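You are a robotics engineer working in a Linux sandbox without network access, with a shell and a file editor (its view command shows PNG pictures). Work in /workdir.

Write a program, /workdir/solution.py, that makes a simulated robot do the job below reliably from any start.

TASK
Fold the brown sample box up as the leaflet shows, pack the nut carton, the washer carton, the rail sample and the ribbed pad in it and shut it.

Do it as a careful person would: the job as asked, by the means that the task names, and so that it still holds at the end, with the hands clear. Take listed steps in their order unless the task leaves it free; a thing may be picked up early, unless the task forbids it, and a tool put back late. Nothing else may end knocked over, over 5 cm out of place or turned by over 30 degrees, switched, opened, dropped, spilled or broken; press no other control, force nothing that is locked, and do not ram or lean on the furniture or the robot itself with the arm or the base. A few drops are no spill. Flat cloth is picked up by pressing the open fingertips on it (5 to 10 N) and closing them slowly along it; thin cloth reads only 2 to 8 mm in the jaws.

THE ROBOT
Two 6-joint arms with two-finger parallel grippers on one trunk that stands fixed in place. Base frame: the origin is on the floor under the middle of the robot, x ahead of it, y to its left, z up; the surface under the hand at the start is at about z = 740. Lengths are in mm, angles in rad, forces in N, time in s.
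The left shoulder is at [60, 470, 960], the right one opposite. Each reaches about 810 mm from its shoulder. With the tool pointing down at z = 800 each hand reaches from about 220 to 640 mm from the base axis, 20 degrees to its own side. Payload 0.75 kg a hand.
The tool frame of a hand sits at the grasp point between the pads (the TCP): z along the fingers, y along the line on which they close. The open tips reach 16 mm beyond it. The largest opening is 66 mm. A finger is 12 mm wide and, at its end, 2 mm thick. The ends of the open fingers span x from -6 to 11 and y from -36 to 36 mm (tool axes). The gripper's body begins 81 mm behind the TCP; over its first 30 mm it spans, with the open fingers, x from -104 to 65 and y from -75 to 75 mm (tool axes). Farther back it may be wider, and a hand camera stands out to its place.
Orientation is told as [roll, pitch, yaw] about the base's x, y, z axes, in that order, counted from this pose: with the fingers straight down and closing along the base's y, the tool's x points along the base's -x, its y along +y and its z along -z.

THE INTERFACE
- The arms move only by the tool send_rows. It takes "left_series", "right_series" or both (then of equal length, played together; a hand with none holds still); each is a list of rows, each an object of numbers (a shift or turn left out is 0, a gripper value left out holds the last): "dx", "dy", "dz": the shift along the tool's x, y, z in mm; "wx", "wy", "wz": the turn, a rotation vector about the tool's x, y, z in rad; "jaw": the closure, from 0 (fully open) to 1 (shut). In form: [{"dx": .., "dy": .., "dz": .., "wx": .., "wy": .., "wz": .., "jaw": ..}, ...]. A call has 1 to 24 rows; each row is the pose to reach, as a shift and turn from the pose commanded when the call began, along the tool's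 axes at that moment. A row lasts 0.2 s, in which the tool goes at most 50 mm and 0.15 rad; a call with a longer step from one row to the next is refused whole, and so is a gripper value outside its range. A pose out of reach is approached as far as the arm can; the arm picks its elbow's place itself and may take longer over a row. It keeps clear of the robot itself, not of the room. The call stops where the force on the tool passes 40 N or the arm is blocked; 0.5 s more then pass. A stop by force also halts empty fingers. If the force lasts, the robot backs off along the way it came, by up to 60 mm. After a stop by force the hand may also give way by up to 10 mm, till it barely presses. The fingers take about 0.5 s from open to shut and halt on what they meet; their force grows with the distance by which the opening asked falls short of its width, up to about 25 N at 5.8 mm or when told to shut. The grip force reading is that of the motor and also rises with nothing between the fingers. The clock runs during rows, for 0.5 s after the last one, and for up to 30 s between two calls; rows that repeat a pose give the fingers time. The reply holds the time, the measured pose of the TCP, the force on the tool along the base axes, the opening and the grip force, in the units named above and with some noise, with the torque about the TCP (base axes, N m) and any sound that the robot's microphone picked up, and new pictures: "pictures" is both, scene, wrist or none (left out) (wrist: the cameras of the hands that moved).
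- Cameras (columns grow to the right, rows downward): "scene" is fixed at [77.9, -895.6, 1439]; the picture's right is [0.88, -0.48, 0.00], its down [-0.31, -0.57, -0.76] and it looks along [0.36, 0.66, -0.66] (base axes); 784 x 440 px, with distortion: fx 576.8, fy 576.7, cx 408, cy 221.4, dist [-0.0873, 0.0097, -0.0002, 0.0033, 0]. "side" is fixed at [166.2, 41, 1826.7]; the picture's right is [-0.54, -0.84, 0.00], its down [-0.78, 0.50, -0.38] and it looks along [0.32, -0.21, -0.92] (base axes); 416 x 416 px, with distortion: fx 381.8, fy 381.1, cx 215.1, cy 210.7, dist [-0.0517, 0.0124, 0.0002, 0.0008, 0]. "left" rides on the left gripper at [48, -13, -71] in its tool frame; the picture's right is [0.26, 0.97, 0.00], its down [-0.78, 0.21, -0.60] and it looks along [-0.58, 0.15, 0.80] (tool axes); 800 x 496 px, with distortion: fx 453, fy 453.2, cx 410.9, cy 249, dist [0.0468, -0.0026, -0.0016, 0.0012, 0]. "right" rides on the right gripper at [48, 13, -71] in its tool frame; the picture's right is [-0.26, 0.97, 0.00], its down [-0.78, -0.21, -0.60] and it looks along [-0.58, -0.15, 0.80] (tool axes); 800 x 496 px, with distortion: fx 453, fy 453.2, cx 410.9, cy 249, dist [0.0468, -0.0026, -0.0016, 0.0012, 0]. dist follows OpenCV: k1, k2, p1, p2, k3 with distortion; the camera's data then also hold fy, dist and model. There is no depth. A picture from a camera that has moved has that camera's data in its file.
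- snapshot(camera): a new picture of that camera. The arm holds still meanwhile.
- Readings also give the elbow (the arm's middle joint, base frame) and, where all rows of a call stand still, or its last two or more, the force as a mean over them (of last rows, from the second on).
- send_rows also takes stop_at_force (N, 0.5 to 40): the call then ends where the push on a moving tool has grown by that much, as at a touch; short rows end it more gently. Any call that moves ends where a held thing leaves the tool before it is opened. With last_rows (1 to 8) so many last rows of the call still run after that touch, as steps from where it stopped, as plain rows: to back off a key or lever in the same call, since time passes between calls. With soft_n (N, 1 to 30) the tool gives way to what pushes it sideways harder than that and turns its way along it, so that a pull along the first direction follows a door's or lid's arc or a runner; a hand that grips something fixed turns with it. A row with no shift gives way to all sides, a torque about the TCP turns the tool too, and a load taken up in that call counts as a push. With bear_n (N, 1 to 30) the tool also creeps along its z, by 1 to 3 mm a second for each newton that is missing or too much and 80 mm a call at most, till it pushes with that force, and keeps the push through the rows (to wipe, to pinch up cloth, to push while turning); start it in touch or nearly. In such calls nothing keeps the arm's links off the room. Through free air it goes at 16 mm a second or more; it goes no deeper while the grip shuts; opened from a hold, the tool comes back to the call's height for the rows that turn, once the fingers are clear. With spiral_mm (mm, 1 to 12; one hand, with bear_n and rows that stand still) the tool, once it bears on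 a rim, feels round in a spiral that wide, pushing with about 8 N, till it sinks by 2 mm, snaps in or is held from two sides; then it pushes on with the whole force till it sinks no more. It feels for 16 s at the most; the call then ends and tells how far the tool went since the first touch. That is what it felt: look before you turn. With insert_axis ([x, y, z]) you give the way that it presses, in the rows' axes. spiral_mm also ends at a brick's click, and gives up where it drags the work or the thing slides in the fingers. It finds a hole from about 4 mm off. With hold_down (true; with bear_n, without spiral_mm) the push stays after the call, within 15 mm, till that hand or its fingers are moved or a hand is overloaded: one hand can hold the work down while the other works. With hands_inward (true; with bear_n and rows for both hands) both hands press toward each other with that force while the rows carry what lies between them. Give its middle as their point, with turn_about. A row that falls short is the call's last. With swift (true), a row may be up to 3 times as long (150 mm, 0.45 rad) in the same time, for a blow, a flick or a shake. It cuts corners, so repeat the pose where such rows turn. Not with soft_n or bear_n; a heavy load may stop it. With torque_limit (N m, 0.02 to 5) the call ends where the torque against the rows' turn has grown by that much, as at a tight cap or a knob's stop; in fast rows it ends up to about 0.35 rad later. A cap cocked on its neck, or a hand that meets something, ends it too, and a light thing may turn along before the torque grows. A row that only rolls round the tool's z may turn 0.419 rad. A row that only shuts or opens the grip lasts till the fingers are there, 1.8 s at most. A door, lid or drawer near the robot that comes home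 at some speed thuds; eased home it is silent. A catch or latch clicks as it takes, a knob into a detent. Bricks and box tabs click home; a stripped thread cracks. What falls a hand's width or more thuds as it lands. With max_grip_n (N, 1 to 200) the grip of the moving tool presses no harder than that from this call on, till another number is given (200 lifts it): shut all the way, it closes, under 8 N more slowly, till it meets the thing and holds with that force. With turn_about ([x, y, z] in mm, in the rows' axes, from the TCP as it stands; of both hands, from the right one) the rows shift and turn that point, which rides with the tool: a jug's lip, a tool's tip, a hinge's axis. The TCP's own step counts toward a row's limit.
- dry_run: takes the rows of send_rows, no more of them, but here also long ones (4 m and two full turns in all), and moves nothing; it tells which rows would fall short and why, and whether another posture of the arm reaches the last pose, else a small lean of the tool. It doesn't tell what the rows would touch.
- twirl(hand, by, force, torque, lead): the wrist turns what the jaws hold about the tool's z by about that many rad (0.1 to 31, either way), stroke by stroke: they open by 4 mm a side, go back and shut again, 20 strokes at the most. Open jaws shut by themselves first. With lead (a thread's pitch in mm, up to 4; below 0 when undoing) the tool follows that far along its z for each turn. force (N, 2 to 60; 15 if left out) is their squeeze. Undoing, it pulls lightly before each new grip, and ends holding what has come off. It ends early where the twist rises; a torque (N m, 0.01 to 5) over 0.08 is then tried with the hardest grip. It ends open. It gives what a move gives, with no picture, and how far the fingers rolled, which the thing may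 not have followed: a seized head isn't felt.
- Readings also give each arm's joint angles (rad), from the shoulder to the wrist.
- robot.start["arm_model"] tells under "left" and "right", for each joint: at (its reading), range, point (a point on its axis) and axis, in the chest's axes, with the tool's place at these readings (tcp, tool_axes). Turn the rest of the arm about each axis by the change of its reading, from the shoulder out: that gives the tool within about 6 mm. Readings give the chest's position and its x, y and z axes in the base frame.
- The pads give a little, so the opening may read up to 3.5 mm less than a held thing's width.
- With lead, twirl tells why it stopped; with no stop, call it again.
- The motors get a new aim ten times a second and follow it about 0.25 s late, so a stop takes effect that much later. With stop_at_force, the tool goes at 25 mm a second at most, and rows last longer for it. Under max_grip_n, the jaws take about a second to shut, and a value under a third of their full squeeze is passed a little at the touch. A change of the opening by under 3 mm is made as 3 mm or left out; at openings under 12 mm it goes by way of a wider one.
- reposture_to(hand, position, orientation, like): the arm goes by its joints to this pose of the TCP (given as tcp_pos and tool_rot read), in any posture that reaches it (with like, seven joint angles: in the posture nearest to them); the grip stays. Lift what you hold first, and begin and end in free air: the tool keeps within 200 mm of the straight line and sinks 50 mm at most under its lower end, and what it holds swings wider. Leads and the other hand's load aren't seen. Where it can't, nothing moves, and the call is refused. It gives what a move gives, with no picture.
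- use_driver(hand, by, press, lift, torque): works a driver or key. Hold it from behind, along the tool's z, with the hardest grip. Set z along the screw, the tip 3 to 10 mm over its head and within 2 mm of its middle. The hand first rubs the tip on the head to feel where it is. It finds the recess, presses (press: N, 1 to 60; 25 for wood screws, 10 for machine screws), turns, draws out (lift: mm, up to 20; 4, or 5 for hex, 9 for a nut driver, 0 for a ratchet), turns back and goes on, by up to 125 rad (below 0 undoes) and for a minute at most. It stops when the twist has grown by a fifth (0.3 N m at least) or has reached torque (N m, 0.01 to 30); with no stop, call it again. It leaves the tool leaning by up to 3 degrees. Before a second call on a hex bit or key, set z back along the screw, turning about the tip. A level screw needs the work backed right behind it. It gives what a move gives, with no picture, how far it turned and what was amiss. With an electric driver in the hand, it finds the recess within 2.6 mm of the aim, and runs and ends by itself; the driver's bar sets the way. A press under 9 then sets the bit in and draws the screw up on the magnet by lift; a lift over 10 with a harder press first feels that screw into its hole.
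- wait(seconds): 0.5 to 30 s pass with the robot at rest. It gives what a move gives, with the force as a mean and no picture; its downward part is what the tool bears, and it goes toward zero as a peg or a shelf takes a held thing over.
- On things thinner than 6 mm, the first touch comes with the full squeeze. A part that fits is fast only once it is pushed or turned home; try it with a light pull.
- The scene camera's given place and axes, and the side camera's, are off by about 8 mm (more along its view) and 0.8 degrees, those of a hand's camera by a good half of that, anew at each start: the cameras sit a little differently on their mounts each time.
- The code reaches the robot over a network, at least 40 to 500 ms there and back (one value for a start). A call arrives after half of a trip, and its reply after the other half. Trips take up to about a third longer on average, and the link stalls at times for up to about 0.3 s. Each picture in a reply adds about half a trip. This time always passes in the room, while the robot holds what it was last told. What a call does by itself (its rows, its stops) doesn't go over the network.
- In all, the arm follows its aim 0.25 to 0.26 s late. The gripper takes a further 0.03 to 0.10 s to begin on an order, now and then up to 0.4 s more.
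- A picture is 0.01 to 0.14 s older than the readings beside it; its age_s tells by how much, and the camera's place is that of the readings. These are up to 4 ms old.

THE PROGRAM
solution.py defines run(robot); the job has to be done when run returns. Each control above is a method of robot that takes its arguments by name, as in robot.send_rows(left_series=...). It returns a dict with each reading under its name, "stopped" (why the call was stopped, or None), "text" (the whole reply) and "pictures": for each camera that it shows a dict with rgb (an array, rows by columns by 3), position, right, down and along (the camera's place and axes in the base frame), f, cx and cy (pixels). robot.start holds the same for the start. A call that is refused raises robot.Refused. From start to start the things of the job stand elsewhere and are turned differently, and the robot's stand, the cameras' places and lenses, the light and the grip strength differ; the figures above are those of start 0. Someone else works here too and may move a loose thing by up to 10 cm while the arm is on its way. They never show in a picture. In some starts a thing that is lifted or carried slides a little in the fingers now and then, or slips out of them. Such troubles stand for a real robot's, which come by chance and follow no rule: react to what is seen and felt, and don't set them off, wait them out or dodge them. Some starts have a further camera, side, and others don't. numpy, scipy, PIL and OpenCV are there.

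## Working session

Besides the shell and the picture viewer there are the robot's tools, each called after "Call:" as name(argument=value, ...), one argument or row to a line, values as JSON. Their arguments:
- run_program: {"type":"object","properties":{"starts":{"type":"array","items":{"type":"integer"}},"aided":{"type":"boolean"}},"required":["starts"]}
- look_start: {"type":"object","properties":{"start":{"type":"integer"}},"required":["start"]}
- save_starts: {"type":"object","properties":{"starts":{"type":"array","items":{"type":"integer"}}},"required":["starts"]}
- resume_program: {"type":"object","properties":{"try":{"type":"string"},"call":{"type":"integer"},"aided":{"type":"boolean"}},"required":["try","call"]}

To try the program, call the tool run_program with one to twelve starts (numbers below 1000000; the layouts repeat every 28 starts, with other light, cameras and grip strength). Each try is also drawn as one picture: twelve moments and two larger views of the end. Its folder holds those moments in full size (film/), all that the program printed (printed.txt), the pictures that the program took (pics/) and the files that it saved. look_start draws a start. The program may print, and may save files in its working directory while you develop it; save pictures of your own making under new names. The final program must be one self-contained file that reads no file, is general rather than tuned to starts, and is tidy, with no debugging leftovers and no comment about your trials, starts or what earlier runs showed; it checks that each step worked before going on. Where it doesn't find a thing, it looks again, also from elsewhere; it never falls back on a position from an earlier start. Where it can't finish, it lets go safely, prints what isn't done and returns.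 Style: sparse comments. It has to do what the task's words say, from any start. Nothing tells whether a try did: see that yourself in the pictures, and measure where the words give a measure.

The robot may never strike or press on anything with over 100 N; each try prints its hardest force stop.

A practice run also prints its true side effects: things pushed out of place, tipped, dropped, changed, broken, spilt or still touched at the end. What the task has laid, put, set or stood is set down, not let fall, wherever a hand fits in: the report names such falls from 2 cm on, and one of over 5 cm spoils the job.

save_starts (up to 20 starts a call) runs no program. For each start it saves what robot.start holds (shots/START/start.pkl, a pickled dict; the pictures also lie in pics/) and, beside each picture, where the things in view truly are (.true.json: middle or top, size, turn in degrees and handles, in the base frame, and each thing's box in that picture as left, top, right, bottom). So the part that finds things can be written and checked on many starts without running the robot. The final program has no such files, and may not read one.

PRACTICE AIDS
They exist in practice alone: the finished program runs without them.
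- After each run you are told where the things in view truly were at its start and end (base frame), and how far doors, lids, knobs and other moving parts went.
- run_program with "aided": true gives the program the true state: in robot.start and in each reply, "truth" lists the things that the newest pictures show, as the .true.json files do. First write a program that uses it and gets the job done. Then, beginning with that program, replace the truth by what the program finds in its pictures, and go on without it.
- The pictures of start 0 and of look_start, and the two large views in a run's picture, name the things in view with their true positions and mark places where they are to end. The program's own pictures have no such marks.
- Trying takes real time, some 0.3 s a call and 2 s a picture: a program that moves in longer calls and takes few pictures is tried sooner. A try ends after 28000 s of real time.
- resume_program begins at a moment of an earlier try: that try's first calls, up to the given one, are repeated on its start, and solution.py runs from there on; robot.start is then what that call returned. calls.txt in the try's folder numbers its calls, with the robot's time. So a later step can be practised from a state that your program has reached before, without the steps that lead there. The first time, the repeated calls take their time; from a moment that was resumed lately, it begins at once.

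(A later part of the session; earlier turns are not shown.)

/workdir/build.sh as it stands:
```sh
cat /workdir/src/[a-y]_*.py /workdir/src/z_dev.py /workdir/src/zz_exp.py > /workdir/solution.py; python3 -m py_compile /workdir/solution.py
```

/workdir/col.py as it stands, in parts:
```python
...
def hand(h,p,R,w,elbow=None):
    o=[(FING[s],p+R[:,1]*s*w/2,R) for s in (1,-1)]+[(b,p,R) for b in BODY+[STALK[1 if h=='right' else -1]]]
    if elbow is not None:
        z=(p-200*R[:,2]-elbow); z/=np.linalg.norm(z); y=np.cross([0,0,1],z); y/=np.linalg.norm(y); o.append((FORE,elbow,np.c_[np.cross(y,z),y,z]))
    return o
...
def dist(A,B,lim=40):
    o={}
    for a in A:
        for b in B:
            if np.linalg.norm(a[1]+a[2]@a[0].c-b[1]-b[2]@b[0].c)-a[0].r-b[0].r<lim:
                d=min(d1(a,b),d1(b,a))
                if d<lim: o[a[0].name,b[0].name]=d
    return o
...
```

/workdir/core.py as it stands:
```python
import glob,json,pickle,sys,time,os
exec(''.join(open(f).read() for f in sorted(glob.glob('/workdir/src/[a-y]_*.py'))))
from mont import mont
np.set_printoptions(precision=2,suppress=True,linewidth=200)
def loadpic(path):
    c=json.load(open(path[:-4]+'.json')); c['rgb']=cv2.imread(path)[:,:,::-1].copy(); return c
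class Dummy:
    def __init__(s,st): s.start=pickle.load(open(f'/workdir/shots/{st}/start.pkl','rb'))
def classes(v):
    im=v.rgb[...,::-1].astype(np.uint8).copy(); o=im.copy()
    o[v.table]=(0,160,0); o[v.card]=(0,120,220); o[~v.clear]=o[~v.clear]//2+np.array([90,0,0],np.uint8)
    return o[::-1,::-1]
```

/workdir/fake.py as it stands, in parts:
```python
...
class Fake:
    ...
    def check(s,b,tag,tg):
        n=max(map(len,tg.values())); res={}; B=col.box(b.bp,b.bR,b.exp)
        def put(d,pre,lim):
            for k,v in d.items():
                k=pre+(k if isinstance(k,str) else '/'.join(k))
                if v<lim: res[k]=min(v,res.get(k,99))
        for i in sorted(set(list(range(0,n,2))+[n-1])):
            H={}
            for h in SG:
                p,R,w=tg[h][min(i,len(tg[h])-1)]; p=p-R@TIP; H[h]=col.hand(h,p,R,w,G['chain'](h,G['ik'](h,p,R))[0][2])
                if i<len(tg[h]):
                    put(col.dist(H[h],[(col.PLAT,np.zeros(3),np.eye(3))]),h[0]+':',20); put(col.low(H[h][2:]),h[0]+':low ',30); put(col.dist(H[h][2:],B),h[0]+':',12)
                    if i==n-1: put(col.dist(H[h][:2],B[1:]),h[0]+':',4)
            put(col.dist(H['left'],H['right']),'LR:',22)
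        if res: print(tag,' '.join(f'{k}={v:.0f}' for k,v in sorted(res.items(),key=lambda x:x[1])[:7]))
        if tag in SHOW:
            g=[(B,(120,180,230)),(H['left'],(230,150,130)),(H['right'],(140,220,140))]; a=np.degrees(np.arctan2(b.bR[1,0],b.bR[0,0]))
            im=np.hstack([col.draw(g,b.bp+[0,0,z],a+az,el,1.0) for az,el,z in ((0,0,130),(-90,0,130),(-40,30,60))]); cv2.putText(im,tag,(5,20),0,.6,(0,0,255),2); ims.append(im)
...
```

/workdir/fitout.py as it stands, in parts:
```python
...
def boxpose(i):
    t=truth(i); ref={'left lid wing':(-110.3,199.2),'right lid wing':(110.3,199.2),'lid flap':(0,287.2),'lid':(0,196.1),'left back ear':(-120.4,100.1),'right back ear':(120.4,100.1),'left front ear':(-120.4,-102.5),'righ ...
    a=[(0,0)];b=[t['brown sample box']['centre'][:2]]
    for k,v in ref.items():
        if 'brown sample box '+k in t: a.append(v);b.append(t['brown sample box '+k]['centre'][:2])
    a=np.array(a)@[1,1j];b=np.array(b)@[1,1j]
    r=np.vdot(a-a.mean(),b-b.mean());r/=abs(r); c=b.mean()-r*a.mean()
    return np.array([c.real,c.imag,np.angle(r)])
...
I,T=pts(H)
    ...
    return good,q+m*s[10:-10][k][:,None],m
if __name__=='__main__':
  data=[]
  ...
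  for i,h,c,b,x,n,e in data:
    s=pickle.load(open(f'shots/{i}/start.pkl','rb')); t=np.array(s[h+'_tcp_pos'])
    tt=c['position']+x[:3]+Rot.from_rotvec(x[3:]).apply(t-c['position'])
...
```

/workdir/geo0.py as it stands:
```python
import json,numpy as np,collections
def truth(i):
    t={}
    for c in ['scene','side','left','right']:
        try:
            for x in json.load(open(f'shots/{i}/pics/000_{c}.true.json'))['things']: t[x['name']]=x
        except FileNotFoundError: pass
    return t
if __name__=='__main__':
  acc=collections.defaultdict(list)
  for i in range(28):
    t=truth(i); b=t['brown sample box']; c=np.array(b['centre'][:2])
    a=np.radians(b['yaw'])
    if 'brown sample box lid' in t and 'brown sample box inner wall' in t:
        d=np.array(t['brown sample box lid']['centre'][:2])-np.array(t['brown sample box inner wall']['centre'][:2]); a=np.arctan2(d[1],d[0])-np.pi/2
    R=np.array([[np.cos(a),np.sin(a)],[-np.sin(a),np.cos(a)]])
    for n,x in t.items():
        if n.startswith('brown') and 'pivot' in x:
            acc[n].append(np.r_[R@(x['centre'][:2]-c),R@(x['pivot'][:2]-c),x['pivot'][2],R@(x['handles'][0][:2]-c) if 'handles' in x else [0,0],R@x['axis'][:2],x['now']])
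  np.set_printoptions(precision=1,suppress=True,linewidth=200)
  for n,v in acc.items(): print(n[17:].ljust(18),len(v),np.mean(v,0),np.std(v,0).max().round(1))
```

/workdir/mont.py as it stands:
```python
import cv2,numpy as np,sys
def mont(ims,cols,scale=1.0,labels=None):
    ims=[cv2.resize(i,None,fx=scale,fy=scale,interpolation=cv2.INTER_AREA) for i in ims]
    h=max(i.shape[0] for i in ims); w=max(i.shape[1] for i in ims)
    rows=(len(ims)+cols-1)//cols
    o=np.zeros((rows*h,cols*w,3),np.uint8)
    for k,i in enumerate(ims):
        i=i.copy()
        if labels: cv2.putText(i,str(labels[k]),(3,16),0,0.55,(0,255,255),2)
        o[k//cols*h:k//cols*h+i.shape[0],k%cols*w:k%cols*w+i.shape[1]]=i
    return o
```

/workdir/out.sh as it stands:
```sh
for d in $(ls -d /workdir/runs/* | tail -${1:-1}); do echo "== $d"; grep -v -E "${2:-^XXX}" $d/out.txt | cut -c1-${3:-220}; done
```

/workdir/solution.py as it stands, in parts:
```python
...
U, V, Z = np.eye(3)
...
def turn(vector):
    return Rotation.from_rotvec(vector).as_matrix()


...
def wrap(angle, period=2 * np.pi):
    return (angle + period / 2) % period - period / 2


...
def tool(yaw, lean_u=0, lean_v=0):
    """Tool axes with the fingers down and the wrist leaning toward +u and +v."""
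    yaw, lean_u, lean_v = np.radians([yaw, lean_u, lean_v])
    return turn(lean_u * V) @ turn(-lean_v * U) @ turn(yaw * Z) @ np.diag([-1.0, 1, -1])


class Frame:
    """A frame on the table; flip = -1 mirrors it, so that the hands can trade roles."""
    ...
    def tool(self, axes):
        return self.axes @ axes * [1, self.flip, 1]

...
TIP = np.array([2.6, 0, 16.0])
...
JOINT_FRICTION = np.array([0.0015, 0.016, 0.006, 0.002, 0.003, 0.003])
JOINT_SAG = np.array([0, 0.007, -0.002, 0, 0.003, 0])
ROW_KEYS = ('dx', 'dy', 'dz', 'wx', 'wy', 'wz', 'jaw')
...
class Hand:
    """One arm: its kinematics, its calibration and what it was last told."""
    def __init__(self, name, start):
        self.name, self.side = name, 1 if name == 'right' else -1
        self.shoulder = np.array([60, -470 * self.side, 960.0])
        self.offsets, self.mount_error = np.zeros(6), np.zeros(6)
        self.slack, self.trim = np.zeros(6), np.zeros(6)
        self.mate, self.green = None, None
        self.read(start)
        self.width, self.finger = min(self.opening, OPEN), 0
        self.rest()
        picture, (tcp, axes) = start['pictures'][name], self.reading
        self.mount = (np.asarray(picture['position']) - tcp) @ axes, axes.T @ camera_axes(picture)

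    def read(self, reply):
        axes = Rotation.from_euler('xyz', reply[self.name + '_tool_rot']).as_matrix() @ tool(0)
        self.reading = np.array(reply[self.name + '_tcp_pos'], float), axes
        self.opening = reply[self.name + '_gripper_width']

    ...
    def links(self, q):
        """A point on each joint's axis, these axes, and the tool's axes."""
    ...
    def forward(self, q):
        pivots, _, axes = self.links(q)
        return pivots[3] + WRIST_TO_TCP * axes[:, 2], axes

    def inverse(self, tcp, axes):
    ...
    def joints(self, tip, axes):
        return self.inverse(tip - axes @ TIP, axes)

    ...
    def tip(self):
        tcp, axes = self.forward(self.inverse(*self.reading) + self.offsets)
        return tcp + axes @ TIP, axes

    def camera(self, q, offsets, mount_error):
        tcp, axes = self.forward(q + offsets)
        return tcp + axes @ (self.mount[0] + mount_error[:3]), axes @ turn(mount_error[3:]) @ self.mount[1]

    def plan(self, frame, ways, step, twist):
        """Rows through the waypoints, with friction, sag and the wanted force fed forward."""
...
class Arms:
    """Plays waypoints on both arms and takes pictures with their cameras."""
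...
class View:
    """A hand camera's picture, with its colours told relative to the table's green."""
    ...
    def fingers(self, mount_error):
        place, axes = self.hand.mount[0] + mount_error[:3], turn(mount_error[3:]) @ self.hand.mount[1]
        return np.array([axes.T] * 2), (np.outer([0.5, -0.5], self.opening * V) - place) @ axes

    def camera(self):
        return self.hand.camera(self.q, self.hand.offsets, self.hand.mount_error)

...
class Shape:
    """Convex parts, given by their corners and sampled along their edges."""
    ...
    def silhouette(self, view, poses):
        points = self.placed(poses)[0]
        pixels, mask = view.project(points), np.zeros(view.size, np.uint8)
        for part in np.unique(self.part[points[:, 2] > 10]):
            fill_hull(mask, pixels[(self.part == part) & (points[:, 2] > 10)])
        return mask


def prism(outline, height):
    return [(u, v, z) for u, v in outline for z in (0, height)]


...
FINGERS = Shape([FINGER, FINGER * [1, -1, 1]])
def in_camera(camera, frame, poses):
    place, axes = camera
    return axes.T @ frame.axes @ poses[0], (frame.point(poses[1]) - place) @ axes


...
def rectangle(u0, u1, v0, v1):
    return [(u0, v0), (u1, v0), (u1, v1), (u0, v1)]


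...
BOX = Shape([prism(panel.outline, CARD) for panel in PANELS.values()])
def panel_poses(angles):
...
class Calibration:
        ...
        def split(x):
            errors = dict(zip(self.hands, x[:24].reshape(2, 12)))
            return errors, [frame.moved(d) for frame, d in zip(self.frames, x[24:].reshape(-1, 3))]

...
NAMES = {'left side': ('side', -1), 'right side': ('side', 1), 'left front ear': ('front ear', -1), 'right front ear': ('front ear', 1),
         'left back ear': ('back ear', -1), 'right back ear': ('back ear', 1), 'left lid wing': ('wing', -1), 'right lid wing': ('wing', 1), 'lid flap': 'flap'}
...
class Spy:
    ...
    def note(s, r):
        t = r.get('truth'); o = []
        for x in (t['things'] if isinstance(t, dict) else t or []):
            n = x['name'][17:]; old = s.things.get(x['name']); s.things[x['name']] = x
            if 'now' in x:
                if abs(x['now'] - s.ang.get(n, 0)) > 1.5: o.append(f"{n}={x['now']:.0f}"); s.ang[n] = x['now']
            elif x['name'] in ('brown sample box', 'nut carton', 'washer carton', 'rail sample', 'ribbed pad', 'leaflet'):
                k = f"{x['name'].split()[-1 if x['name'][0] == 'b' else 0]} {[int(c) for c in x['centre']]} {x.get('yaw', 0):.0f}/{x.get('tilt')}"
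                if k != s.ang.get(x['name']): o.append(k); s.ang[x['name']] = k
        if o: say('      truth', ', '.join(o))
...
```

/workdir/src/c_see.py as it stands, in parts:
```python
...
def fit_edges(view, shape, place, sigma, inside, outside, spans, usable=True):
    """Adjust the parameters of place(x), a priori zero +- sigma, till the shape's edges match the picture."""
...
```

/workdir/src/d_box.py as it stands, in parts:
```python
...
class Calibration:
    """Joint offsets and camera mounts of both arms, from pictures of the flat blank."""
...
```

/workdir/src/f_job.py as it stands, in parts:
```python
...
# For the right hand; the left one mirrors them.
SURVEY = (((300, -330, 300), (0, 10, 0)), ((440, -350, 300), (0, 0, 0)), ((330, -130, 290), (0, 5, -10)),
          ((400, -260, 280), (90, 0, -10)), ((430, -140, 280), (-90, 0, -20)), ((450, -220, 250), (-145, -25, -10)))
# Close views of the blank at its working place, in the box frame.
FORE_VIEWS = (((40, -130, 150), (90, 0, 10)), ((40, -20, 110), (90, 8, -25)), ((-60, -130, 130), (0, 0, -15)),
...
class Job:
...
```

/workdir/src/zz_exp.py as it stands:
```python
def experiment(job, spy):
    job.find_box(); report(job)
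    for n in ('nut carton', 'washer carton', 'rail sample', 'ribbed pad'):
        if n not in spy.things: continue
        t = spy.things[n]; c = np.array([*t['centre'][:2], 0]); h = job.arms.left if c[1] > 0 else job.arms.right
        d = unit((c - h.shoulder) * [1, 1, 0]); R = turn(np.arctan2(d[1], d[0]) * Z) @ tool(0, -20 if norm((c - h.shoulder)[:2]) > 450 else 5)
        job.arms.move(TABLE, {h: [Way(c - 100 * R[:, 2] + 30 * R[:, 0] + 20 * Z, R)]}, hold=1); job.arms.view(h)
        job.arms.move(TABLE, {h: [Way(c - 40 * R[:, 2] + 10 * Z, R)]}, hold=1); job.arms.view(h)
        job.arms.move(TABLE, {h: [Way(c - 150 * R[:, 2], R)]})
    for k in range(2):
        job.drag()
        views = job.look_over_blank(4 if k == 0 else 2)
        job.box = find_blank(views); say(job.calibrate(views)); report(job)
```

```bash
cd /workdir && python3 - <<'E'
p='src/f_job.py'; s=open(p).read()
a=s.index('SURVEY = '); b=s.index('# Close views')
s=s[:a]+"""SURVEY = (((400, -140, 280), (-80, 0, -20)), ((440, -350, 300), (0, 0, 0)), ((300, -330, 300), (0, 10, 0)),
          ((330, -130, 290), (0, 5, -10)), ((400, -260, 280), (90, 0, -10)), ((470, -300, 250), (150, -20, -5)))
"""+s[b:]
open(p,'w').write(s)
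E
cat > fake2.py <<'E'
import sys,os,pickle,numpy as np,cv2,col
from geo0 import truth
from fitout import boxpose
os.chdir('/workdir'); G={'__name__':'x'}; exec(compile(open('solution.py').read(),'solution.py','exec'),G); globals().update({k:v for k,v in G.items() if k[0]!='_'})
SIZES={'nut carton':((62,42,19),(110,70,160)),'washer carton':((62,42,19),(220,190,40)),'rail sample':((80,20,20),(190,195,195)),'ribbed pad':((45,45,18),(25,25,27))}
INV={v:k for k,v in NAMES.items()}
class Fake:
    def __init__(s,st):
        s.start=pickle.load(open(f'shots/{st}/start.pkl','rb')); s.H={n:Hand(n,s.start) for n in ('left','right')}; s.r=dict(s.start,pictures={},text='',stopped=None); s.t=0
        x,y,a=boxpose(st); s.box=Frame(x,y,wrap(a,np.pi),1 if np.cos(a)>0 else -1); s.ang={}; t=truth(st)
        s.items={n:Frame(*t[n]['centre'][:2],np.radians(t[n]['yaw'])) for n in SIZES}; s.held={}; s.res={}; s.z={n:0 for n in SIZES}
        s.shapes={n:Shape([prism(rectangle(-a/2,a/2,-b/2,b/2),c)]) for n,((a,b,c),_) in SIZES.items()}
        s.leaf=t.get('leaflet')
    def send_rows(s,**k):
        r=dict(s.r); tracks={}
        for n,h in s.H.items():
            if n+'_series' not in k: continue
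            a=np.array([[0]*7]+[[w[x] for x in ROW_KEYS] for w in k[n+'_series']],float); Q=Rotation.from_rotvec(a[:,3:6]); p,R=h.sent
            assert len(a)<=25 and norm(np.diff(a[:,:3],axis=0),axis=1).max()<=50 and (Q[:-1].inv()*Q[1:]).magnitude().max()<=.15 and 0<=a[:,6].min() and a[:,6].max()<=1
            qs=np.array([h.inverse(p+R@x[:3],R@turn(x[3:6])) for x in a]); jump=abs(np.diff(qs,axis=0)).max()
            if jump>.4 or qs[:,4].min()<.15: print('   wrist',n,G['caller'](),jump.round(2),qs[:,4].min().round(2))
            p,R=h.sent=p+R@a[-1,:3],R@turn(a[-1,3:6]); tip,ax=s.job_hand(n).aim if s.final else (p+R@TIP,R)
            w=66*(1-a[-1,6])
            for m,f in s.items.items():
                if norm(f.origin[:2]-tip[:2])<15 and tip[2]<760+s.z[m] and w<SIZES[m][0][1] and n not in s.held: s.held[n]=(m,ax.T@(f.origin+s.z[m]*Z-tip),ax.T@f.axes)
            if n in s.held:
                m,d,A=s.held[n]; o=tip+ax@d; A=ax@A; s.items[m]=Frame(o[0],o[1],np.arctan2(A[1,0],A[0,0])); s.z[m]=max(o[2]-740,0)
                if w>SIZES[m][0][1]: del s.held[n]
                else: w=SIZES[m][0][1]-1
            q=h.inverse(p,R)-JOINT_FRICTION*s.job_hand(n).slack+JOINT_SAG; p,R=h.forward(q)
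            r[n+'_tcp_pos']=p; r[n+'_tool_rot']=Rotation.from_matrix(R@tool(0)).as_euler('xyz'); r[n+'_gripper_width']=w; h.read(r)
        s.t+=.2*len(a)+.5; r['time_s']=round(s.t,1); s.r=r; return r
    final=False
    def job_hand(s,n): return getattr(s.job.arms,n)
    def wait(s,seconds): s.t+=seconds; return s.r
    def snapshot(s,camera):
        h=s.H[camera]; pic=dict(s.start['pictures'][camera]); c,a=h.camera(h.inverse(*h.reading),np.zeros(6),np.zeros(6)); pic.update(position=c,right=a[:,0],down=a[:,1],along=a[:,2])
        v=View.__new__(View); v.lens=pic; v.size=(496,800); v.hand=h; v.opening=h.opening; im=np.zeros((496,800,3),np.uint8)+np.uint8([88,110,87])
        im[BOX.silhouette(v,in_camera((c,a),s.box,panel_poses(s.ang)))>0]=(185,160,125)
        for n,f in s.items.items(): im[s.shapes[n].silhouette(v,in_camera((c,a),f,(np.eye(3)[None],s.z[n]*Z[None])))>0]=SIZES[n][1]
        im[FINGERS.silhouette(v,v.fingers(np.zeros(6)))>0]=(35,36,39); pic['rgb']=im
        return dict(pictures={camera:pic},text='',stopped=None)
def check(fk,arms,rows):
    B=col.box(fk.box.origin,fk.box.axes*[1,1,1],{INV.get(k,k):v for k,v in fk.ang.items()}); res={}
    def put(d,pre,lim):
        for k,v in d.items():
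            k=pre+(k if isinstance(k,str) else '/'.join(k))
            if v<lim: res[k]=min(v,res.get(k,99))
    n=max([len(r) for r in rows.values()])
    for i in sorted(set(list(range(0,n,2))+[n-1])):
        H={}
        for h in arms.hands:
            p,R,w=rows[h][min(i,len(rows[h])-1)] if h in rows else (*h.aim,h.width); q=h.joints(p,R); H[h]=col.hand(h.name,p-R@TIP,R,w,h.links(q)[0][2])
            if h in rows and i<len(rows[h]):
                t=h.name[0]+':'; put(col.dist(H[h],[(col.PLAT,np.zeros(3),np.eye(3))]),t,15); put(col.low(H[h][2:]),t+'low ',25); put(col.dist(H[h][2:],B),t,8)
                if p[2]>740+60: put(col.dist(H[h][:2],B[1:]),t,6)
        put(col.dist(*H.values()),'LR:',20)
    if res: print(G['caller'](),' '.join(f'{k}={v:.0f}' for k,v in sorted(res.items(),key=lambda x:x[1])[:5]))
if __name__=='__main__':
    fk=Fake(int(sys.argv[1])); rows={}; joints=Hand.joints; plan=Hand.plan; mv=Arms.move; init=Job.__init__
    def plan2(h,*a):
        log=[]; links=h.links; old=Hand.lean_in
        def spy(s,p,R): R=old(s,p,R); log.append((p,R)); return R
        Hand.lean_in=spy
        try: out=plan(h,*a)
        finally: Hand.lean_in=old
        rows[h]=[(*h.forward(h.inverse(p,R)),66*(1-j)) for p,R,j in out]; k=[]
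        for p,R,w in rows[h]:
            j=min(range(len(log)),key=lambda j:norm(log[j][0]-p-R@TIP)+50*norm(log[j][1]-R)); k.append((*log[j],w))
        rows[h]=k; return out
    def mv2(arms,*a,**k):
        rows.clear(); mv(arms,*a,**k)
        if len(sys.argv)>2: check(fk,arms,rows)
    def init2(j,r): init(j,r); fk.job=j
    if len(sys.argv)>2: Hand.plan=plan2
    Arms.move=mv2; Job.__init__=init2
    exec(open('fakephys.py').read())
    G['run'](fk); G['LOG'].close(); o=open('out.txt').read(); print(o[o.index('Traceback'):] if 'Traceback' in o else '\n'.join(l for l in o.split('\n') if l[:1] not in '# '), 'time',fk.t)
E
cat > fakephys.py <<'E'
def after(name,fn):
    if not hasattr(Job,name): return
    old=getattr(Job,name)
    def wrapper(j,*a,**k): r=old(j,*a,**k); fn(j,*a,**k); return r
    setattr(Job,name,wrapper)
after('drag',lambda j:setattr(fk,'box',j.box))
E
sh build.sh; for s in 23 29 6; do python3 fake2.py $s c; done
```

```text
CAL box [426.2  13.6] 35.9 1 sightings 9 mounts 12
True
CAL box [400.6 -44.9] -8.0 1 sightings 17 mounts 12
True
CAL box [400.7 -45.1] -8.0 1 sightings 21 mounts 12 time 68.7
CAL box [ 459.4 -121.6] 16.3 1 sightings 10 mounts 12
True
CAL box [400.4 -45.3] -8.0 1 sightings 18 mounts 12
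True
CAL box [400.5 -45.3] -8.0 1 sightings 22 mounts 12 time 67.89999999999999
CAL box [394.3  53.2] 18.8 -1 sightings 11 mounts 12
True
CAL box [400.3  45.2] 8.0 -1 sightings 19 mounts 12
True
CAL box [400.4  45.3] 8.0 -1 sightings 23 mounts 12 time 67.89999999999999
```

Call:
run_program(
  starts=[23,29],
  aided=true,
)

```text
start 23: the program ran to its end; ended at 100 s after 67 calls; force stops 0; side effects: none; picture: runs/045_start23/film.png
truly, at the start (base frame, mm): brown sample box middle [427.0, 13.0, 741.0], turned 36.0 degrees; nut carton middle [413.0, 371.0, 749.0], turned 47.0 degrees; brown sample box inside top [426.0, 15.0, 743.0], turned 36.0 degrees; washer carton middle [578.0, 340.0, 749.0], turned -107.0 degrees; rail sample middle [678.0, -265.0, 750.0], turned -133.0 degrees; ribbed pad middle [521.0, -248.0, 749.0], turned 2.0 degrees; brown sample box right lid wing middle [399.0, 239.0, 741.0], turned to 0.0 degrees (shut 90.0, open 0.0); brown sample box left side middle [329.0, -58.0, 741.0], turned to 0.0 degrees (shut 90.0, open 0.0); brown sample box right back ear middle [466.0, 165.0, 741.0], turned to 0.0 degrees (shut 90.0, open 0.0); brown sample box left front ear middle [390.0, -140.0, 741.0], turned to -0.0 degrees (shut 90.0, open 0.0); brown sample box lid middle [312.0, 172.0, 741.0], turned to 0.0 degrees (shut 90.0, open 0.0); brown sample box left back ear middle [271.0, 24.0, 741.0], turned to 0.0 degrees (shut 90.0, open 0.0); brown sample box front wall middle [486.0, -68.0, 741.0], turned to -0.0 degrees (shut 90.0, open 0.0); brown sample box back wall middle [368.0, 95.0, 741.0], turned to -0.0 degrees (shut 90.0, open 0.0); brown sample box lid flap middle [258.0, 246.0, 741.0], turned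 to 0.0 degrees (shut 90.0, open 0.0); brown sample box wall top middle [502.0, -90.0, 741.0], turned to -0.0 degrees (shut 90.0, open 0.0)
truly, at the end (base frame, mm): brown sample box middle [423.0, -48.0, 742.0], turned -4.0 degrees; nut carton middle [413.0, 371.0, 749.0], turned 47.0 degrees; brown sample box inside top [423.0, -47.0, 743.0], turned -4.0 degrees; washer carton middle [578.0, 340.0, 749.0], turned -107.0 degrees; rail sample middle [678.0, -265.0, 750.0], turned -133.0 degrees; ribbed pad middle [520.0, -252.0, 749.0], turned 7.0 degrees; brown sample box front wall middle [417.0, -149.0, 741.0], turned to 0.0 degrees (shut 90.0, open 0.0); brown sample box lid middle [436.0, 147.0, 741.0], turned to 0.0 degrees (shut 90.0, open 0.0); brown sample box wall top middle [415.0, -176.0, 741.0], turned to -0.0 degrees (shut 90.0, open 0.0); brown sample box right lid wing middle [547.0, 143.0, 742.0], turned to 0.2 degrees (shut 90.0, open 0.0); brown sample box right side middle [544.0, -57.0, 742.0], turned to 0.1 degrees (shut 90.0, open 0.0); brown sample box back wall middle [430.0, 52.0, 742.0], turned to -0.0 degrees (shut 90.0, open 0.0); brown sample box right front ear middle [537.0, -159.0, 742.0], turned to 0.1 degrees (shut 90.0, open 0.0); brown sample box inner wall middle [413.0, -203.0, 742.0], turned to 0.0 degrees (shut 90.0, open 0.0); brown sample box lid flap middle [442.0, 238.0, 742.0], turned to 0.2 degrees (shut 90.0, open 0.0); brown sample box right back ear middle [550.0, 43.0, 742.0], turned to 0.0 degrees (shut 90.0, open 0.0)
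truly, parts that move: brown sample box right lid wing turns from 90 (shut) to 0 (open) degrees: 0 at the start, 0 to 0.2 on the way, 0.2 at the end; brown sample box left side turns from 90 (shut) to 0 (open) degrees: 0 at the start, 0 to 0.2 on the way, 0.2 at the end; brown sample box right back ear turns from 90 (shut) to 0 (open) degrees: 0 at the start, 0 to 0 on the way, 0 at the end; brown sample box left front ear turns from 90 (shut) to 0 (open) degrees: -0 at the start, -0 to -0 on the way, 0 at the end; brown sample box lid turns from 90 (shut) to 0 (open) degrees: 0 at the start, 0 to 0 on the way, 0 at the end; brown sample box left back ear turns from 90 (shut) to 0 (open) degrees: 0 at the start, 0 to 0 on the way, 0 at the end; brown sample box front wall turns from 90 (shut) to 0 (open) degrees: -0 at the start, -0 to -0 on the way, 0 at the end; brown sample box back wall turns from 90 (shut) to 0 (open) degrees: -0 at the start, -0 to -0 on the way, -0 at the end

start 29: the program ran to its end; ended at 102 s after 67 calls; force stops 0; side effects: none; picture: runs/045_start29/film.png
truly, at the start (base frame, mm): brown sample box middle [460.0, -121.0, 741.0], turned 16.0 degrees; nut carton middle [544.0, 323.0, 749.0], turned 15.0 degrees; brown sample box inside top [459.0, -120.0, 743.0], turned 16.0 degrees; washer carton middle [658.0, 238.0, 749.0], turned 27.0 degrees; rail sample middle [714.0, -398.0, 750.0], turned 98.0 degrees; ribbed pad middle [451.0, -405.0, 749.0], turned 95.0 degrees; brown sample box left front ear middle [373.0, -254.0, 741.0], turned to -0.0 degrees (shut 90.0, open 0.0); brown sample box left side middle [344.0, -155.0, 741.0], turned to 0.0 degrees (shut 90.0, open 0.0); brown sample box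 lid middle [405.0, 67.0, 741.0], turned to 0.0 degrees (shut 90.0, open 0.0); brown sample box left lid wing middle [298.0, 39.0, 741.0], turned to 0.0 degrees (shut 90.0, open 0.0); brown sample box lid flap middle [379.0, 154.0, 741.0], turned to 0.0 degrees (shut 90.0, open 0.0); brown sample box front wall middle [488.0, -218.0, 741.0], turned to -0.0 degrees (shut 90.0, open 0.0); brown sample box wall top middle [496.0, -244.0, 741.0], turned to -0.0 degrees (shut 90.0, open 0.0); brown sample box inner wall middle [504.0, -270.0, 741.0], turned to 0.0 degrees (shut 90.0, open 0.0); brown sample box left back ear middle [316.0, -59.0, 741.0], turned to 0.0 degrees (shut 90.0, open 0.0); brown sample box back wall middle [431.0, -25.0, 741.0], turned to -0.0 degrees (shut 90.0, open 0.0)
truly, at the end (base frame, mm): brown sample box middle [418.0, -48.0, 742.0], turned -5.0 degrees; nut carton middle [544.0, 323.0, 749.0], turned 15.0 degrees; brown sample box inside top [418.0, -46.0, 743.0], turned -5.0 degrees; washer carton middle [658.0, 238.0, 749.0], turned 27.0 degrees; rail sample middle [714.0, -398.0, 750.0], turned 98.0 degrees; ribbed pad middle [451.0, -405.0, 749.0], turned 95.0 degrees; brown sample box front wall middle [409.0, -148.0, 741.0], turned to 0.0 degrees (shut 90.0, open 0.0); brown sample box lid middle [437.0, 148.0, 741.0], turned to 0.0 degrees (shut 90.0, open 0.0); brown sample box right side middle [538.0, -59.0, 742.0], turned to 0.1 degrees (shut 90.0, open 0.0); brown sample box right lid wing middle [547.0, 140.0, 742.0], turned to 0.2 degrees (shut 90.0, open 0.0); brown sample box wall top middle [406.0, -175.0, 741.0], turned to -0.0 degrees (shut 90.0, open 0.0); brown sample box back wall middle [428.0, 53.0, 742.0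], turned to -0.0 degrees (shut 90.0, open 0.0); brown sample box right front ear middle [529.0, -161.0, 742.0], turned to 0.0 degrees (shut 90.0, open 0.0); brown sample box lid flap middle [445.0, 238.0, 742.0], turned to 0.1 degrees (shut 90.0, open 0.0); brown sample box inner wall middle [404.0, -202.0, 741.0], turned to 0.0 degrees (shut 90.0, open 0.0); brown sample box right back ear middle [548.0, 41.0, 742.0], turned to 0.0 degrees (shut 90.0, open 0.0)
truly, parts that move: brown sample box left front ear turns from 90 (shut) to 0 (open) degrees: -0 at the start, -0 to -0 on the way, 0 at the end; brown sample box left side turns from 90 (shut) to 0 (open) degrees: 0 at the start, 0 to 0.1 on the way, 0.1 at the end; brown sample box lid turns from 90 (shut) to 0 (open) degrees: 0 at the start, 0 to 0 on the way, 0 at the end; brown sample box left lid wing turns from 90 (shut) to 0 (open) degrees: 0 at the start, 0 to 0.1 on the way, 0.1 at the end; brown sample box lid flap turns from 90 (shut) to 0 (open) degrees: 0 at the start, 0 to 0.1 on the way, 0.1 at the end; brown sample box front wall turns from 90 (shut) to 0 (open) degrees: -0 at the start, -0 to -0 on the way, 0 at the end; brown sample box wall top turns from 90 (shut) to 0 (open) degrees: -0 at the start, -0.1 to -0 on the way, -0 at the end; brown sample box inner wall turns from 90 (shut) to 0 (open) degrees: 0 at the start, 0 to 0.1 on the way, 0 at the end
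```

```bash
cd /workdir && sh out.sh 2 "survey|experiment" 170
```

```text
== /workdir/runs/045_start23
      truth box [427, 13, 741] 36/0, nut [413, 371, 749] 47/0, washer [578, 340, 749] -107/0, rail [678, -265, 750] -133/0, ribbed [521, -248, 749] 2/0
CAL box [426.2  17. ] 37.2 1 sightings 10 mounts 0
    left [-0.029, 0.001, 0.0, 0.045, 0.048, -0.033] [0.9 1.1 3.4] [0.2 0.1 0. ]
    right [0.029, 0.006, -0.01, -0.043, -0.016, 0.013] [0.5 4.1 3.5] [ 0.4 -0.  -0. ]
#19 - t=25.9 l [393. 377. 123.] lag [-1.  -2.1 -0.3] w66.1
#21 - t=27.4 l [416. 370.  50.] lag [-2.  -1.  -0.1] w66.1
#23 - t=29.0 l [426. 367. 150.] lag [-0.  -0.6  0.5] w66.1
#24 - t=30.5 l [517. 355. 105.] lag [-2.7  0.  -1. ] w66.1
#26 - t=32.0 l [565. 343.  49.] lag [-2.1 -2.1 -0.6] w66.1
#28 - t=33.5 l [528. 352. 142.] lag [-0.3 -0.9  4.5] w66.1
#29 - t=38.3 r [ 619. -285.  105.] lag [-3.   2.9 -3.3] w66.1
#31 - t=39.8 r [ 665. -269.   49.] lag [-4.3  2.7 -5.9] w66.1
#33 - t=41.4 r [ 629. -281.  142.] lag [-2.   3.5 -2.5] w66.1
#34 - t=43.5 r [ 465. -275.  105.] lag [-0.9  0.8  2.3] w66.1
#36 - t=45.0 r [ 509. -254.   49.] lag [-1.4  1.9 -1.2] w66.1
#38 - t=46.6 r [ 475. -270.  142.] lag [0.2 2.2 2.4] w66.1
#39 drag:674 t=50.6 r [   0. -152.   14.] lag [-1.6  2.4 -2.8] w20.3 | l [ 40. 245.  14.] lag [ 1.3 -1.3 -0.8] w20.3
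      truth box [428, 14, 742] 36/0
#40 drag:675 t=52.4 r [ 518. -104.    4.] lag [-2.4  2.1  0.5] w21.0 | l [310. 236.   4.] lag [ 0.7  0.6 -0.5] w20.3
      truth box [423, -43, 742] 6/0
#41 drag:679 t=55.4 r [ 381. -196.    4.] lag [-4.  -0.1  1. ] w20.3 | l [476. 192.   4.] lag [ 0.3  1.6 -0.8] w20.6
#42 drag:680 t=57.0 r [ 381. -196.   19.] lag [-0.3  2.8  4. ] w20.3 | l [476. 192.  19.] lag [ 2.7 -0.4  2.1] w20.3
#43 look_over_blank:686 t=58.8 r [  40. -130.  151.] lag [-0.2  0.4 -0.1] w66.1 | l [ -0. 260. 161.] lag [ 0.2 -0.3  1.4] w65.5
#47 look_over_blank:686 t=65.8 r [ 40. -20. 112.] lag [-1.9  0.7 -2.3] w66.1 | l [ 40. 170. 132.] lag [-0.   1.  -2.2] w65.5
#50 look_over_blank:686 t=69.8 r [ -60. -130.  131.] lag [-0.3  0.8  4.6] w66.1 | l [-60. 220. 131.] lag [0.3 0.  2.5] w65.5
#53 look_over_blank:686 t=74.1 r [  0. -40. 142.] lag [-1.2  0.6 -1. ] w66.1 | l [-40. 170. 141.] lag [-0.3  0.6 -0.6] w65.5
True
CAL box [422.2 -41.9] 6.8 1 sightings 17 mounts 0
    left [-0.024, 0.007, -0.013, 0.043, 0.055, -0.03] [0.2 0.6 4.2] [0.2 0.2 0. ]
    right [0.024, 0.007, -0.007, -0.042, -0.018, 0.012] [-0.1  3.7  0.4] [ 0.4  0.2 -0. ]
#57 drag:674 t=84.3 r [  -0. -152.   14.] lag [-2.2  2.1  1.6] w19.9 | l [  0. 245.  14.] lag [-0.   1.2 -2.1] w21.3
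#58 drag:675 t=86.1 r [ 440. -193.    4.] lag [-3.5  1.1 -0.7] w19.6 | l [393. 201.   4.] lag [-0.3  1.3 -0.5] w21.3
      truth box [423, -48, 742] -4/0, ribbed [520, -252, 749] 7/0
#59 drag:679 t=88.9 r [ 381. -196.    4.] lag [-5.   1.6 -0.3] w19.9 | l [436. 198.   4.] lag [ 1.1  0.6 -0.6] w18.9
#60 drag:680 t=90.5 r [ 381. -196.   19.] lag [-1.3  2.4  3.2] w19.9 | l [436. 198.  19.] lag [ 2.8 -0.7  2.1] w18.9
#61 look_over_blank:686 t=92.2 r [  40. -130.  151.] lag [ 1.1  0.7 -1.2] w65.8 | l [  0. 260. 161.] lag [0.5 0.9 3.6] w66.1
#65 look_over_blank:686 t=99.2 r [ 40. -20. 112.] lag [-0.7 -0.6 -3.5] w65.8 | l [ 40. 170. 132.] lag [ 0.1  1.7 -1.3] w66.1
True
CAL box [423.7 -47.4] -2.8 1 sightings 20 mounts 0
    left [-0.024, 0.007, -0.014, 0.044, 0.055, -0.031] [-0.2  0.5  4.3] [0.2 0.2 0. ]
    right [0.023, 0.008, -0.008, -0.042, -0.017, 0.01] [-0.1  3.4  0.2] [ 0.4  0.2 -0. ]
== /workdir/runs/045_start29
      truth box [460, -121, 741] 16/0, nut [544, 323, 749] 15/0, washer [658, 238, 749] 27/0, rail [714, -398, 750] 98/0, ribbed [451, -405, 749] 95/0
CAL box [ 454.2 -122.3] 16.1 1 sightings 10 mounts 2
    left [-0.004, 0.008, -0.001, 0.016, 0.021, 0.012] [-0.2 -3.9  3.2] [ 0.  -0.2  0. ]
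    right [-0.021, -0.005, 0.009, 0.051, 0.026, 0.042] [ 1.3 -3.1 -1.6] [ 0.2 -0.5  0.4]
#19 - t=26.5 l [484. 341. 105.] lag [-1.4 -1.4 -0. ] w65.9
#21 - t=28.1 l [531. 327.  49.] lag [-0.8 -1.6 -1.9] w65.9
#23 - t=29.7 l [495. 338. 142.] lag [ 0.8 -2.1  1. ] w65.9
#24 - t=31.5 l [600. 261. 105.] lag [-1.5 -2.  -3.5] w65.9
#26 - t=33.1 l [645. 243.  49.] lag [-4.4 -1.1 -5.1] w65.9
#28 - t=34.7 l [610. 257. 142.] lag [-1.1 -3.  -1.4] w65.9
#29 - t=39.7 r [ 652. -405.  105.] lag [-2.2  1.2 -4.6] w65.9
#31 - t=41.3 r [ 700. -399.   49.] lag [-3.5  1.4 -6.1] w65.9
#33 - t=42.9 r [ 663. -404.  142.] lag [ 0.4  2.2 -2.5] w65.9
#34 - t=45.3 r [ 430. -408.  123.] lag [1.4 3.1 0.4] w65.9
#36 - t=46.9 r [ 454. -404.   50.] lag [-2.   2.1 -4.5] w65.9
#38 - t=48.5 r [ 464. -403.  150.] lag [-0.5  2.1 -2.1] w65.9
#39 drag:674 t=52.6 r [  -0. -152.   14.] lag [-1.2  0.5 -1.1] w19.7 | l [  0. 245.  14.] lag [-2.  -0.4  0.5] w20.0
      truth box [460, -121, 742] 16/0
#40 drag:675 t=54.4 r [ 497. -268.    4.] lag [-0.5  0.2  0. ] w19.4 | l [386. 113.   4.] lag [-3.2  0.3 -2. ] w20.0
      truth box [426, -58, 742] -1/0
#41 drag:679 t=57.2 r [ 381. -196.    4.] lag [-2.3  2.2  0.4] w19.8 | l [436. 198.   4.] lag [ 2.2  1.  -2. ] w20.2
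      truth box [427, -59, 742] -1/0
#42 drag:680 t=58.8 r [ 381. -196.   19.] lag [-0.1  2.2  2.6] w19.7 | l [436. 198.  19.] lag [ 2.9 -1.9  1.4] w20.0
#43 look_over_blank:686 t=60.6 r [  40. -130.  151.] lag [ 0.5  1.7 -2.3] w65.8 | l [ -0. 260. 161.] lag [0.4 1.3 3.9] w65.9
#47 look_over_blank:686 t=67.8 r [ 40. -20. 112.] lag [-1.4  0.5 -3.4] w65.8 | l [ 40. 170. 132.] lag [ 1.1 -0.7 -0.1] w65.9
#50 look_over_blank:686 t=72.0 r [ -60. -130.  131.] lag [0.7 0.8 2.6] w65.8 | l [-60. 220. 131.] lag [-1.  -1.4  1.9] w65.9
#53 look_over_blank:686 t=76.4 r [ -0. -40. 142.] lag [-0.8 -0.9 -2.8] w65.8 | l [-40. 170. 141.] lag [ 0.8 -1.1 -0.1] w65.9
True
CAL box [421.4 -59.8] -1.7 1 sightings 17 mounts 2
    left [-0.002, 0.007, -0.008, 0.013, 0.028, 0.014] [-0.6 -4.1  5.3] [ 0.  -0.2  0. ]
    right [-0.023, -0.003, 0.004, 0.051, 0.031, 0.041] [ 1.6 -3.2 -1.5] [ 0.2 -0.5  0.4]
#57 drag:674 t=86.0 r [  -0. -152.   14.] lag [-0.1  0.6  2.3] w20.5 | l [  0. 245.  14.] lag [-0.2  0.1  0.6] w19.7
#58 drag:675 t=87.9 r [ 417. -212.    4.] lag [-0.4  0.1  0. ] w20.3 | l [429. 185.   4.] lag [-0.2  0.4 -0.2] w19.7
      truth box [418, -47, 742] -5/0
#59 drag:679 t=90.7 r [ 381. -196.    4.] lag [-3.6  3.4  0.5] w20.6 | l [436. 198.   4.] lag [ 0.5 -1.7 -0.1] w19.7
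      truth box [418, -48, 742] -5/0
#60 drag:680 t=92.3 r [ 381. -196.   19.] lag [-1.3  2.9  2.1] w20.5 | l [436. 198.  19.] lag [ 1.4 -2.9  1.1] w19.7
#61 look_over_blank:686 t=94.1 r [  40. -130.  151.] lag [-2.2 -0.9 -3.1] w65.8 | l [  0. 260. 161.] lag [ 0.7 -1.2  0.1] w65.4
#65 look_over_blank:686 t=101.4 r [ 40. -20. 112.] lag [-0.9 -0.3 -2.6] w65.8 | l [ 40. 170. 132.] lag [-0.4 -0.3 -0.6] w65.4
True
CAL box [412.8 -49.1] -5.7 1 sightings 20 mounts 2
    left [-0.002, 0.007, -0.009, 0.013, 0.029, 0.014] [-0.7 -4.1  5.4] [ 0.  -0.2  0. ]
    right [-0.024, -0.003, 0.004, 0.052, 0.032, 0.041] [ 1.7 -3.5 -1.6] [ 0.1 -0.5  0.4]
```

```bash
cd /workdir && cat >> core.py <<'E'
class Run:
    def __init__(s,pre):
        s.d=sorted(glob.glob(f'/workdir/runs/{pre}*'))[-1]; s.st=int(s.d.split('start')[1]); D=pickle.load(open(s.d+'/log.pkl','rb')); s.log,s.meta,s.final=D['log'],D['views'],D['final']
        s.arms=Arms(Dummy(s.st if os.path.exists(f'/workdir/shots/{s.st}') else 0))
    def view(s,m,final=False):
        if isinstance(m,int): m=[x for x in s.meta if x['n']==m][0]
        h=getattr(s.arms,m['hand']); h.opening=m['opening']; h.green=m['green']; h.offsets,h.mount_error=s.final[h.name] if final else (m['offsets'],m['mount_error'])
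        v=View(h,loadpic(f"{s.d}/pics/{m['n']:03d}_{m['hand']}.png")); v.m=m; return v
def bgr(v,g=.8): return (255*(np.asarray(v.lens['rgb'])[::-1,::-1,::-1]/255)**g).astype(np.uint8)
E
cat > t3.py <<'E'
from core import *
np.set_printoptions(precision=4)
for pre in ('045_start23','045_start29'):
    r=Run(pre)
    for h in r.arms.hands:
        D=[l['qerr'][h.name] for l in r.log if h.name in l.get('qerr',{}) and not l['qerr'][h.name][3].any()]
        E=np.array([d[0] for d in D]); Q=np.array([d[1] for d in D]); S=np.array([d[2] for d in D]); raw=E-JOINT_FRICTION*S+JOINT_SAG
        G=[]
        for q in Q:
            piv,sp,R=h.links(q); pts=[(piv[2],2,1.0),(piv[3],3,1.0),(piv[3]+90*R[:,2],6,1.0)]
            G.append([sum(m*np.cross(p-piv[j],-Z)@sp[j]/1000 for p,k,m in pts if j<k) for j in range(6)])
        G=np.array(G); print(pre,h.name,len(D),'now',E.std(0))
        for j in range(6):
            A=np.c_[S[:,j],G[:,j],np.ones(len(D)),S[:,j]*abs(G[:,j])] if j in(1,2) else np.c_[S[:,j],G[:,j]]; c=np.linalg.lstsq(A,raw[:,j],rcond=1e-6)[0]; print('   ',j,c,(raw[:,j]-A@c).std().round(4))
E
python3 t3.py; cat > t4.py <<'E'
from core import *
ims=[]
for pre in ('045_start23','045_start29'):
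    r=Run(pre)
    for m in r.meta[12:20]: v=r.view(m); ims.append(bgr(v))
    for m in r.meta[:12]:
        v=r.view(m); dark=(v.light<-.3)&(v.blue>.1)|(v.light<-.8); out=(v.light>-.8)&(abs(v.blue+.05)<.2)
        f=fit_edges(v,FINGERS,v.fingers,Calibration.SIGMA[6:],dark,out,(35,20,10,5,3)); print(m['hand'][0],f.x[:3],f.inliers,round(f.share,2),end='; ')
    print()
cv2.imwrite('v/m.png',mont(ims,4,.5))
E
python3 t4.py
```

```text
045_start23 left 22 now [0.0024 0.0059 0.0042 0.008  0.0039 0.0046]
    0 [-0.0014  0.    ] 0.0024
    1 [-0.      0.0093 -0.0056 -0.0117] 0.0029
    2 [-0.0136  0.0157 -0.0083  0.0162] 0.0036
    3 [-0.0004  0.2324] 0.0066
    4 [-0.0041  0.0772] 0.0036
    5 [-0.0037 -0.    ] 0.0045
045_start23 right 22 now [0.0039 0.0068 0.0037 0.0073 0.0038 0.0055]
    0 [-0.0016  0.    ] 0.0039
    1 [-0.0042  0.0137 -0.0098 -0.0072] 0.0026
    2 [ 0.0175  0.0329 -0.0175 -0.0395] 0.0032
    3 [-0.0075 -0.3218] 0.0085
    4 [-0.0039  0.0147] 0.0037
    5 [-0.0053 -0.    ] 0.0058
045_start29 left 22 now [0.0039 0.0059 0.0069 0.0097 0.0049 0.0076]
    0 [-0.  0.] 0.0035
    1 [-0.004   0.0181 -0.0143 -0.0099] 0.0039
    2 [ 0.0221  0.0555 -0.0274 -0.0472] 0.0051
    3 [ 0.002  -0.3078] 0.0121
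    4 [-0.0024 -0.1349] 0.0048
    5 [-0.0046 -0.    ] 0.0078
045_start29 right 22 now [0.0027 0.0077 0.0071 0.0065 0.0056 0.0048]
    0 [-0.0002  0.    ] 0.0024
    1 [ 0.0096  0.0189 -0.011  -0.0219] 0.0038
    2 [-0.0116 -0.0289  0.0159  0.0084] 0.0068
    3 [-0.0066 -0.0713] 0.0061
    4 [-0.004   0.1378] 0.005
    5 [-0.0043  0.    ] 0.0047Traceback (most recent call last):
  File "/workdir/t4.py", line 5, in <module>
    for m in r.meta[12:20]: v=r.view(m); ims.append(bgr(v))
                              ~~~~~~^^^
  File "/workdir/core.py", line 20, in view
    v=View(h,loadpic(f"{s.d}/pics/{m['n']:03d}_{m['hand']}.png")); v.m=m; return v
             ~~~~~~~^^^^^^^^^^^^^^^^^^^^^^^^^^^^^^^^^^^^^^^^^^^^
  File "/workdir/core.py", line 6, in loadpic
    c=json.load(open(path[:-4]+'.json')); c['rgb']=cv2.imread(path)[:,:,::-1].copy(); return c
                ~~~~^^^^^^^^^^^^^^^^^^^
FileNotFoundError: [Errno 2] No such file or directory: '/workdir/runs/045_start23/pics/020_left.json'
```

View /workdir/v/m.png

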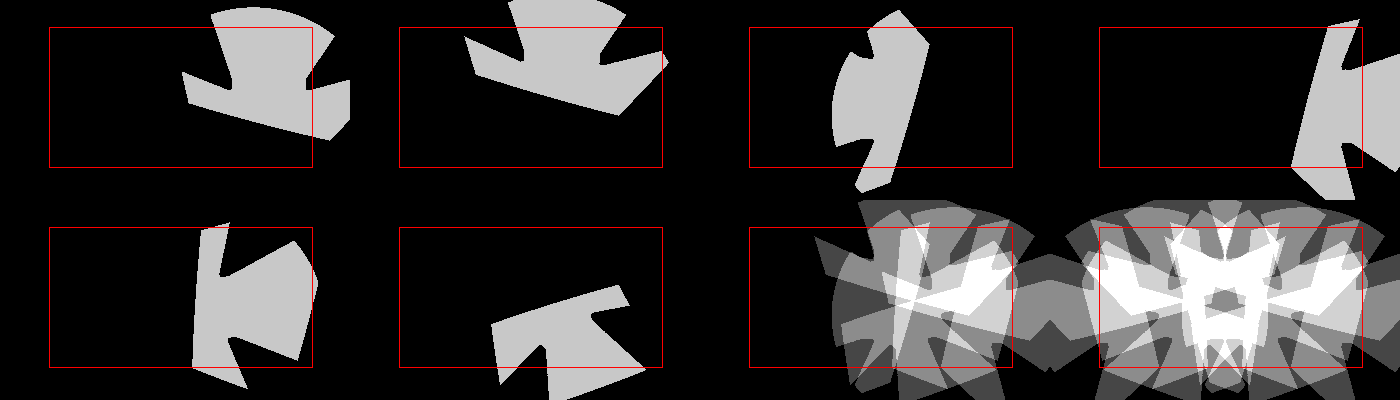

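```bash
cd /workdir && ls runs/045_start23/pics | grep png | tr '\n' ' '; python3 -c "
from core import *
r=Run('045_start23'); print([(m['n'],m['hand'][0]) for m in r.meta])"
```

```text
000_left.png 000_right.png 000_scene.png 000_side.png 002_left.png 003_right.png 006_left.png 007_right.png 009_left.png 010_right.png 012_left.png 013_right.png 016_left.png 017_right.png 019_left.png 020_right.png 023_left.png 025_left.png 028_left.png 031_left.png 035_right.png 037_right.png 041_right.png 043_right.png 052_left.png 053_right.png 057_left.png 058_right.png 061_left.png 062_right.png 064_left.png 065_right.png 074_left.png 075_right.png 079_left.png 080_right.png [(2, 'l'), (3, 'r'), (5, 'l'), (6, 'r'), (8, 'l'), (9, 'r'), (11, 'l'), (12, 'r'), (14, 'l'), (15, 'r'), (17, 'l'), (18, 'r'), (20, 'l'), (22, 'l'), (25, 'l'), (27, 'l'), (30, 'r'), (32, 'r'), (35, 'r'), (37, 'r'), (44, 'l'), (45, 'r'), (48, 'l'), (49, 'r'), (51, 'l'), (52, 'r'), (54, 'l'), (55, 'r'), (62, 'l'), (63, 'r'), (66, 'l'), (67, 'r')]
```

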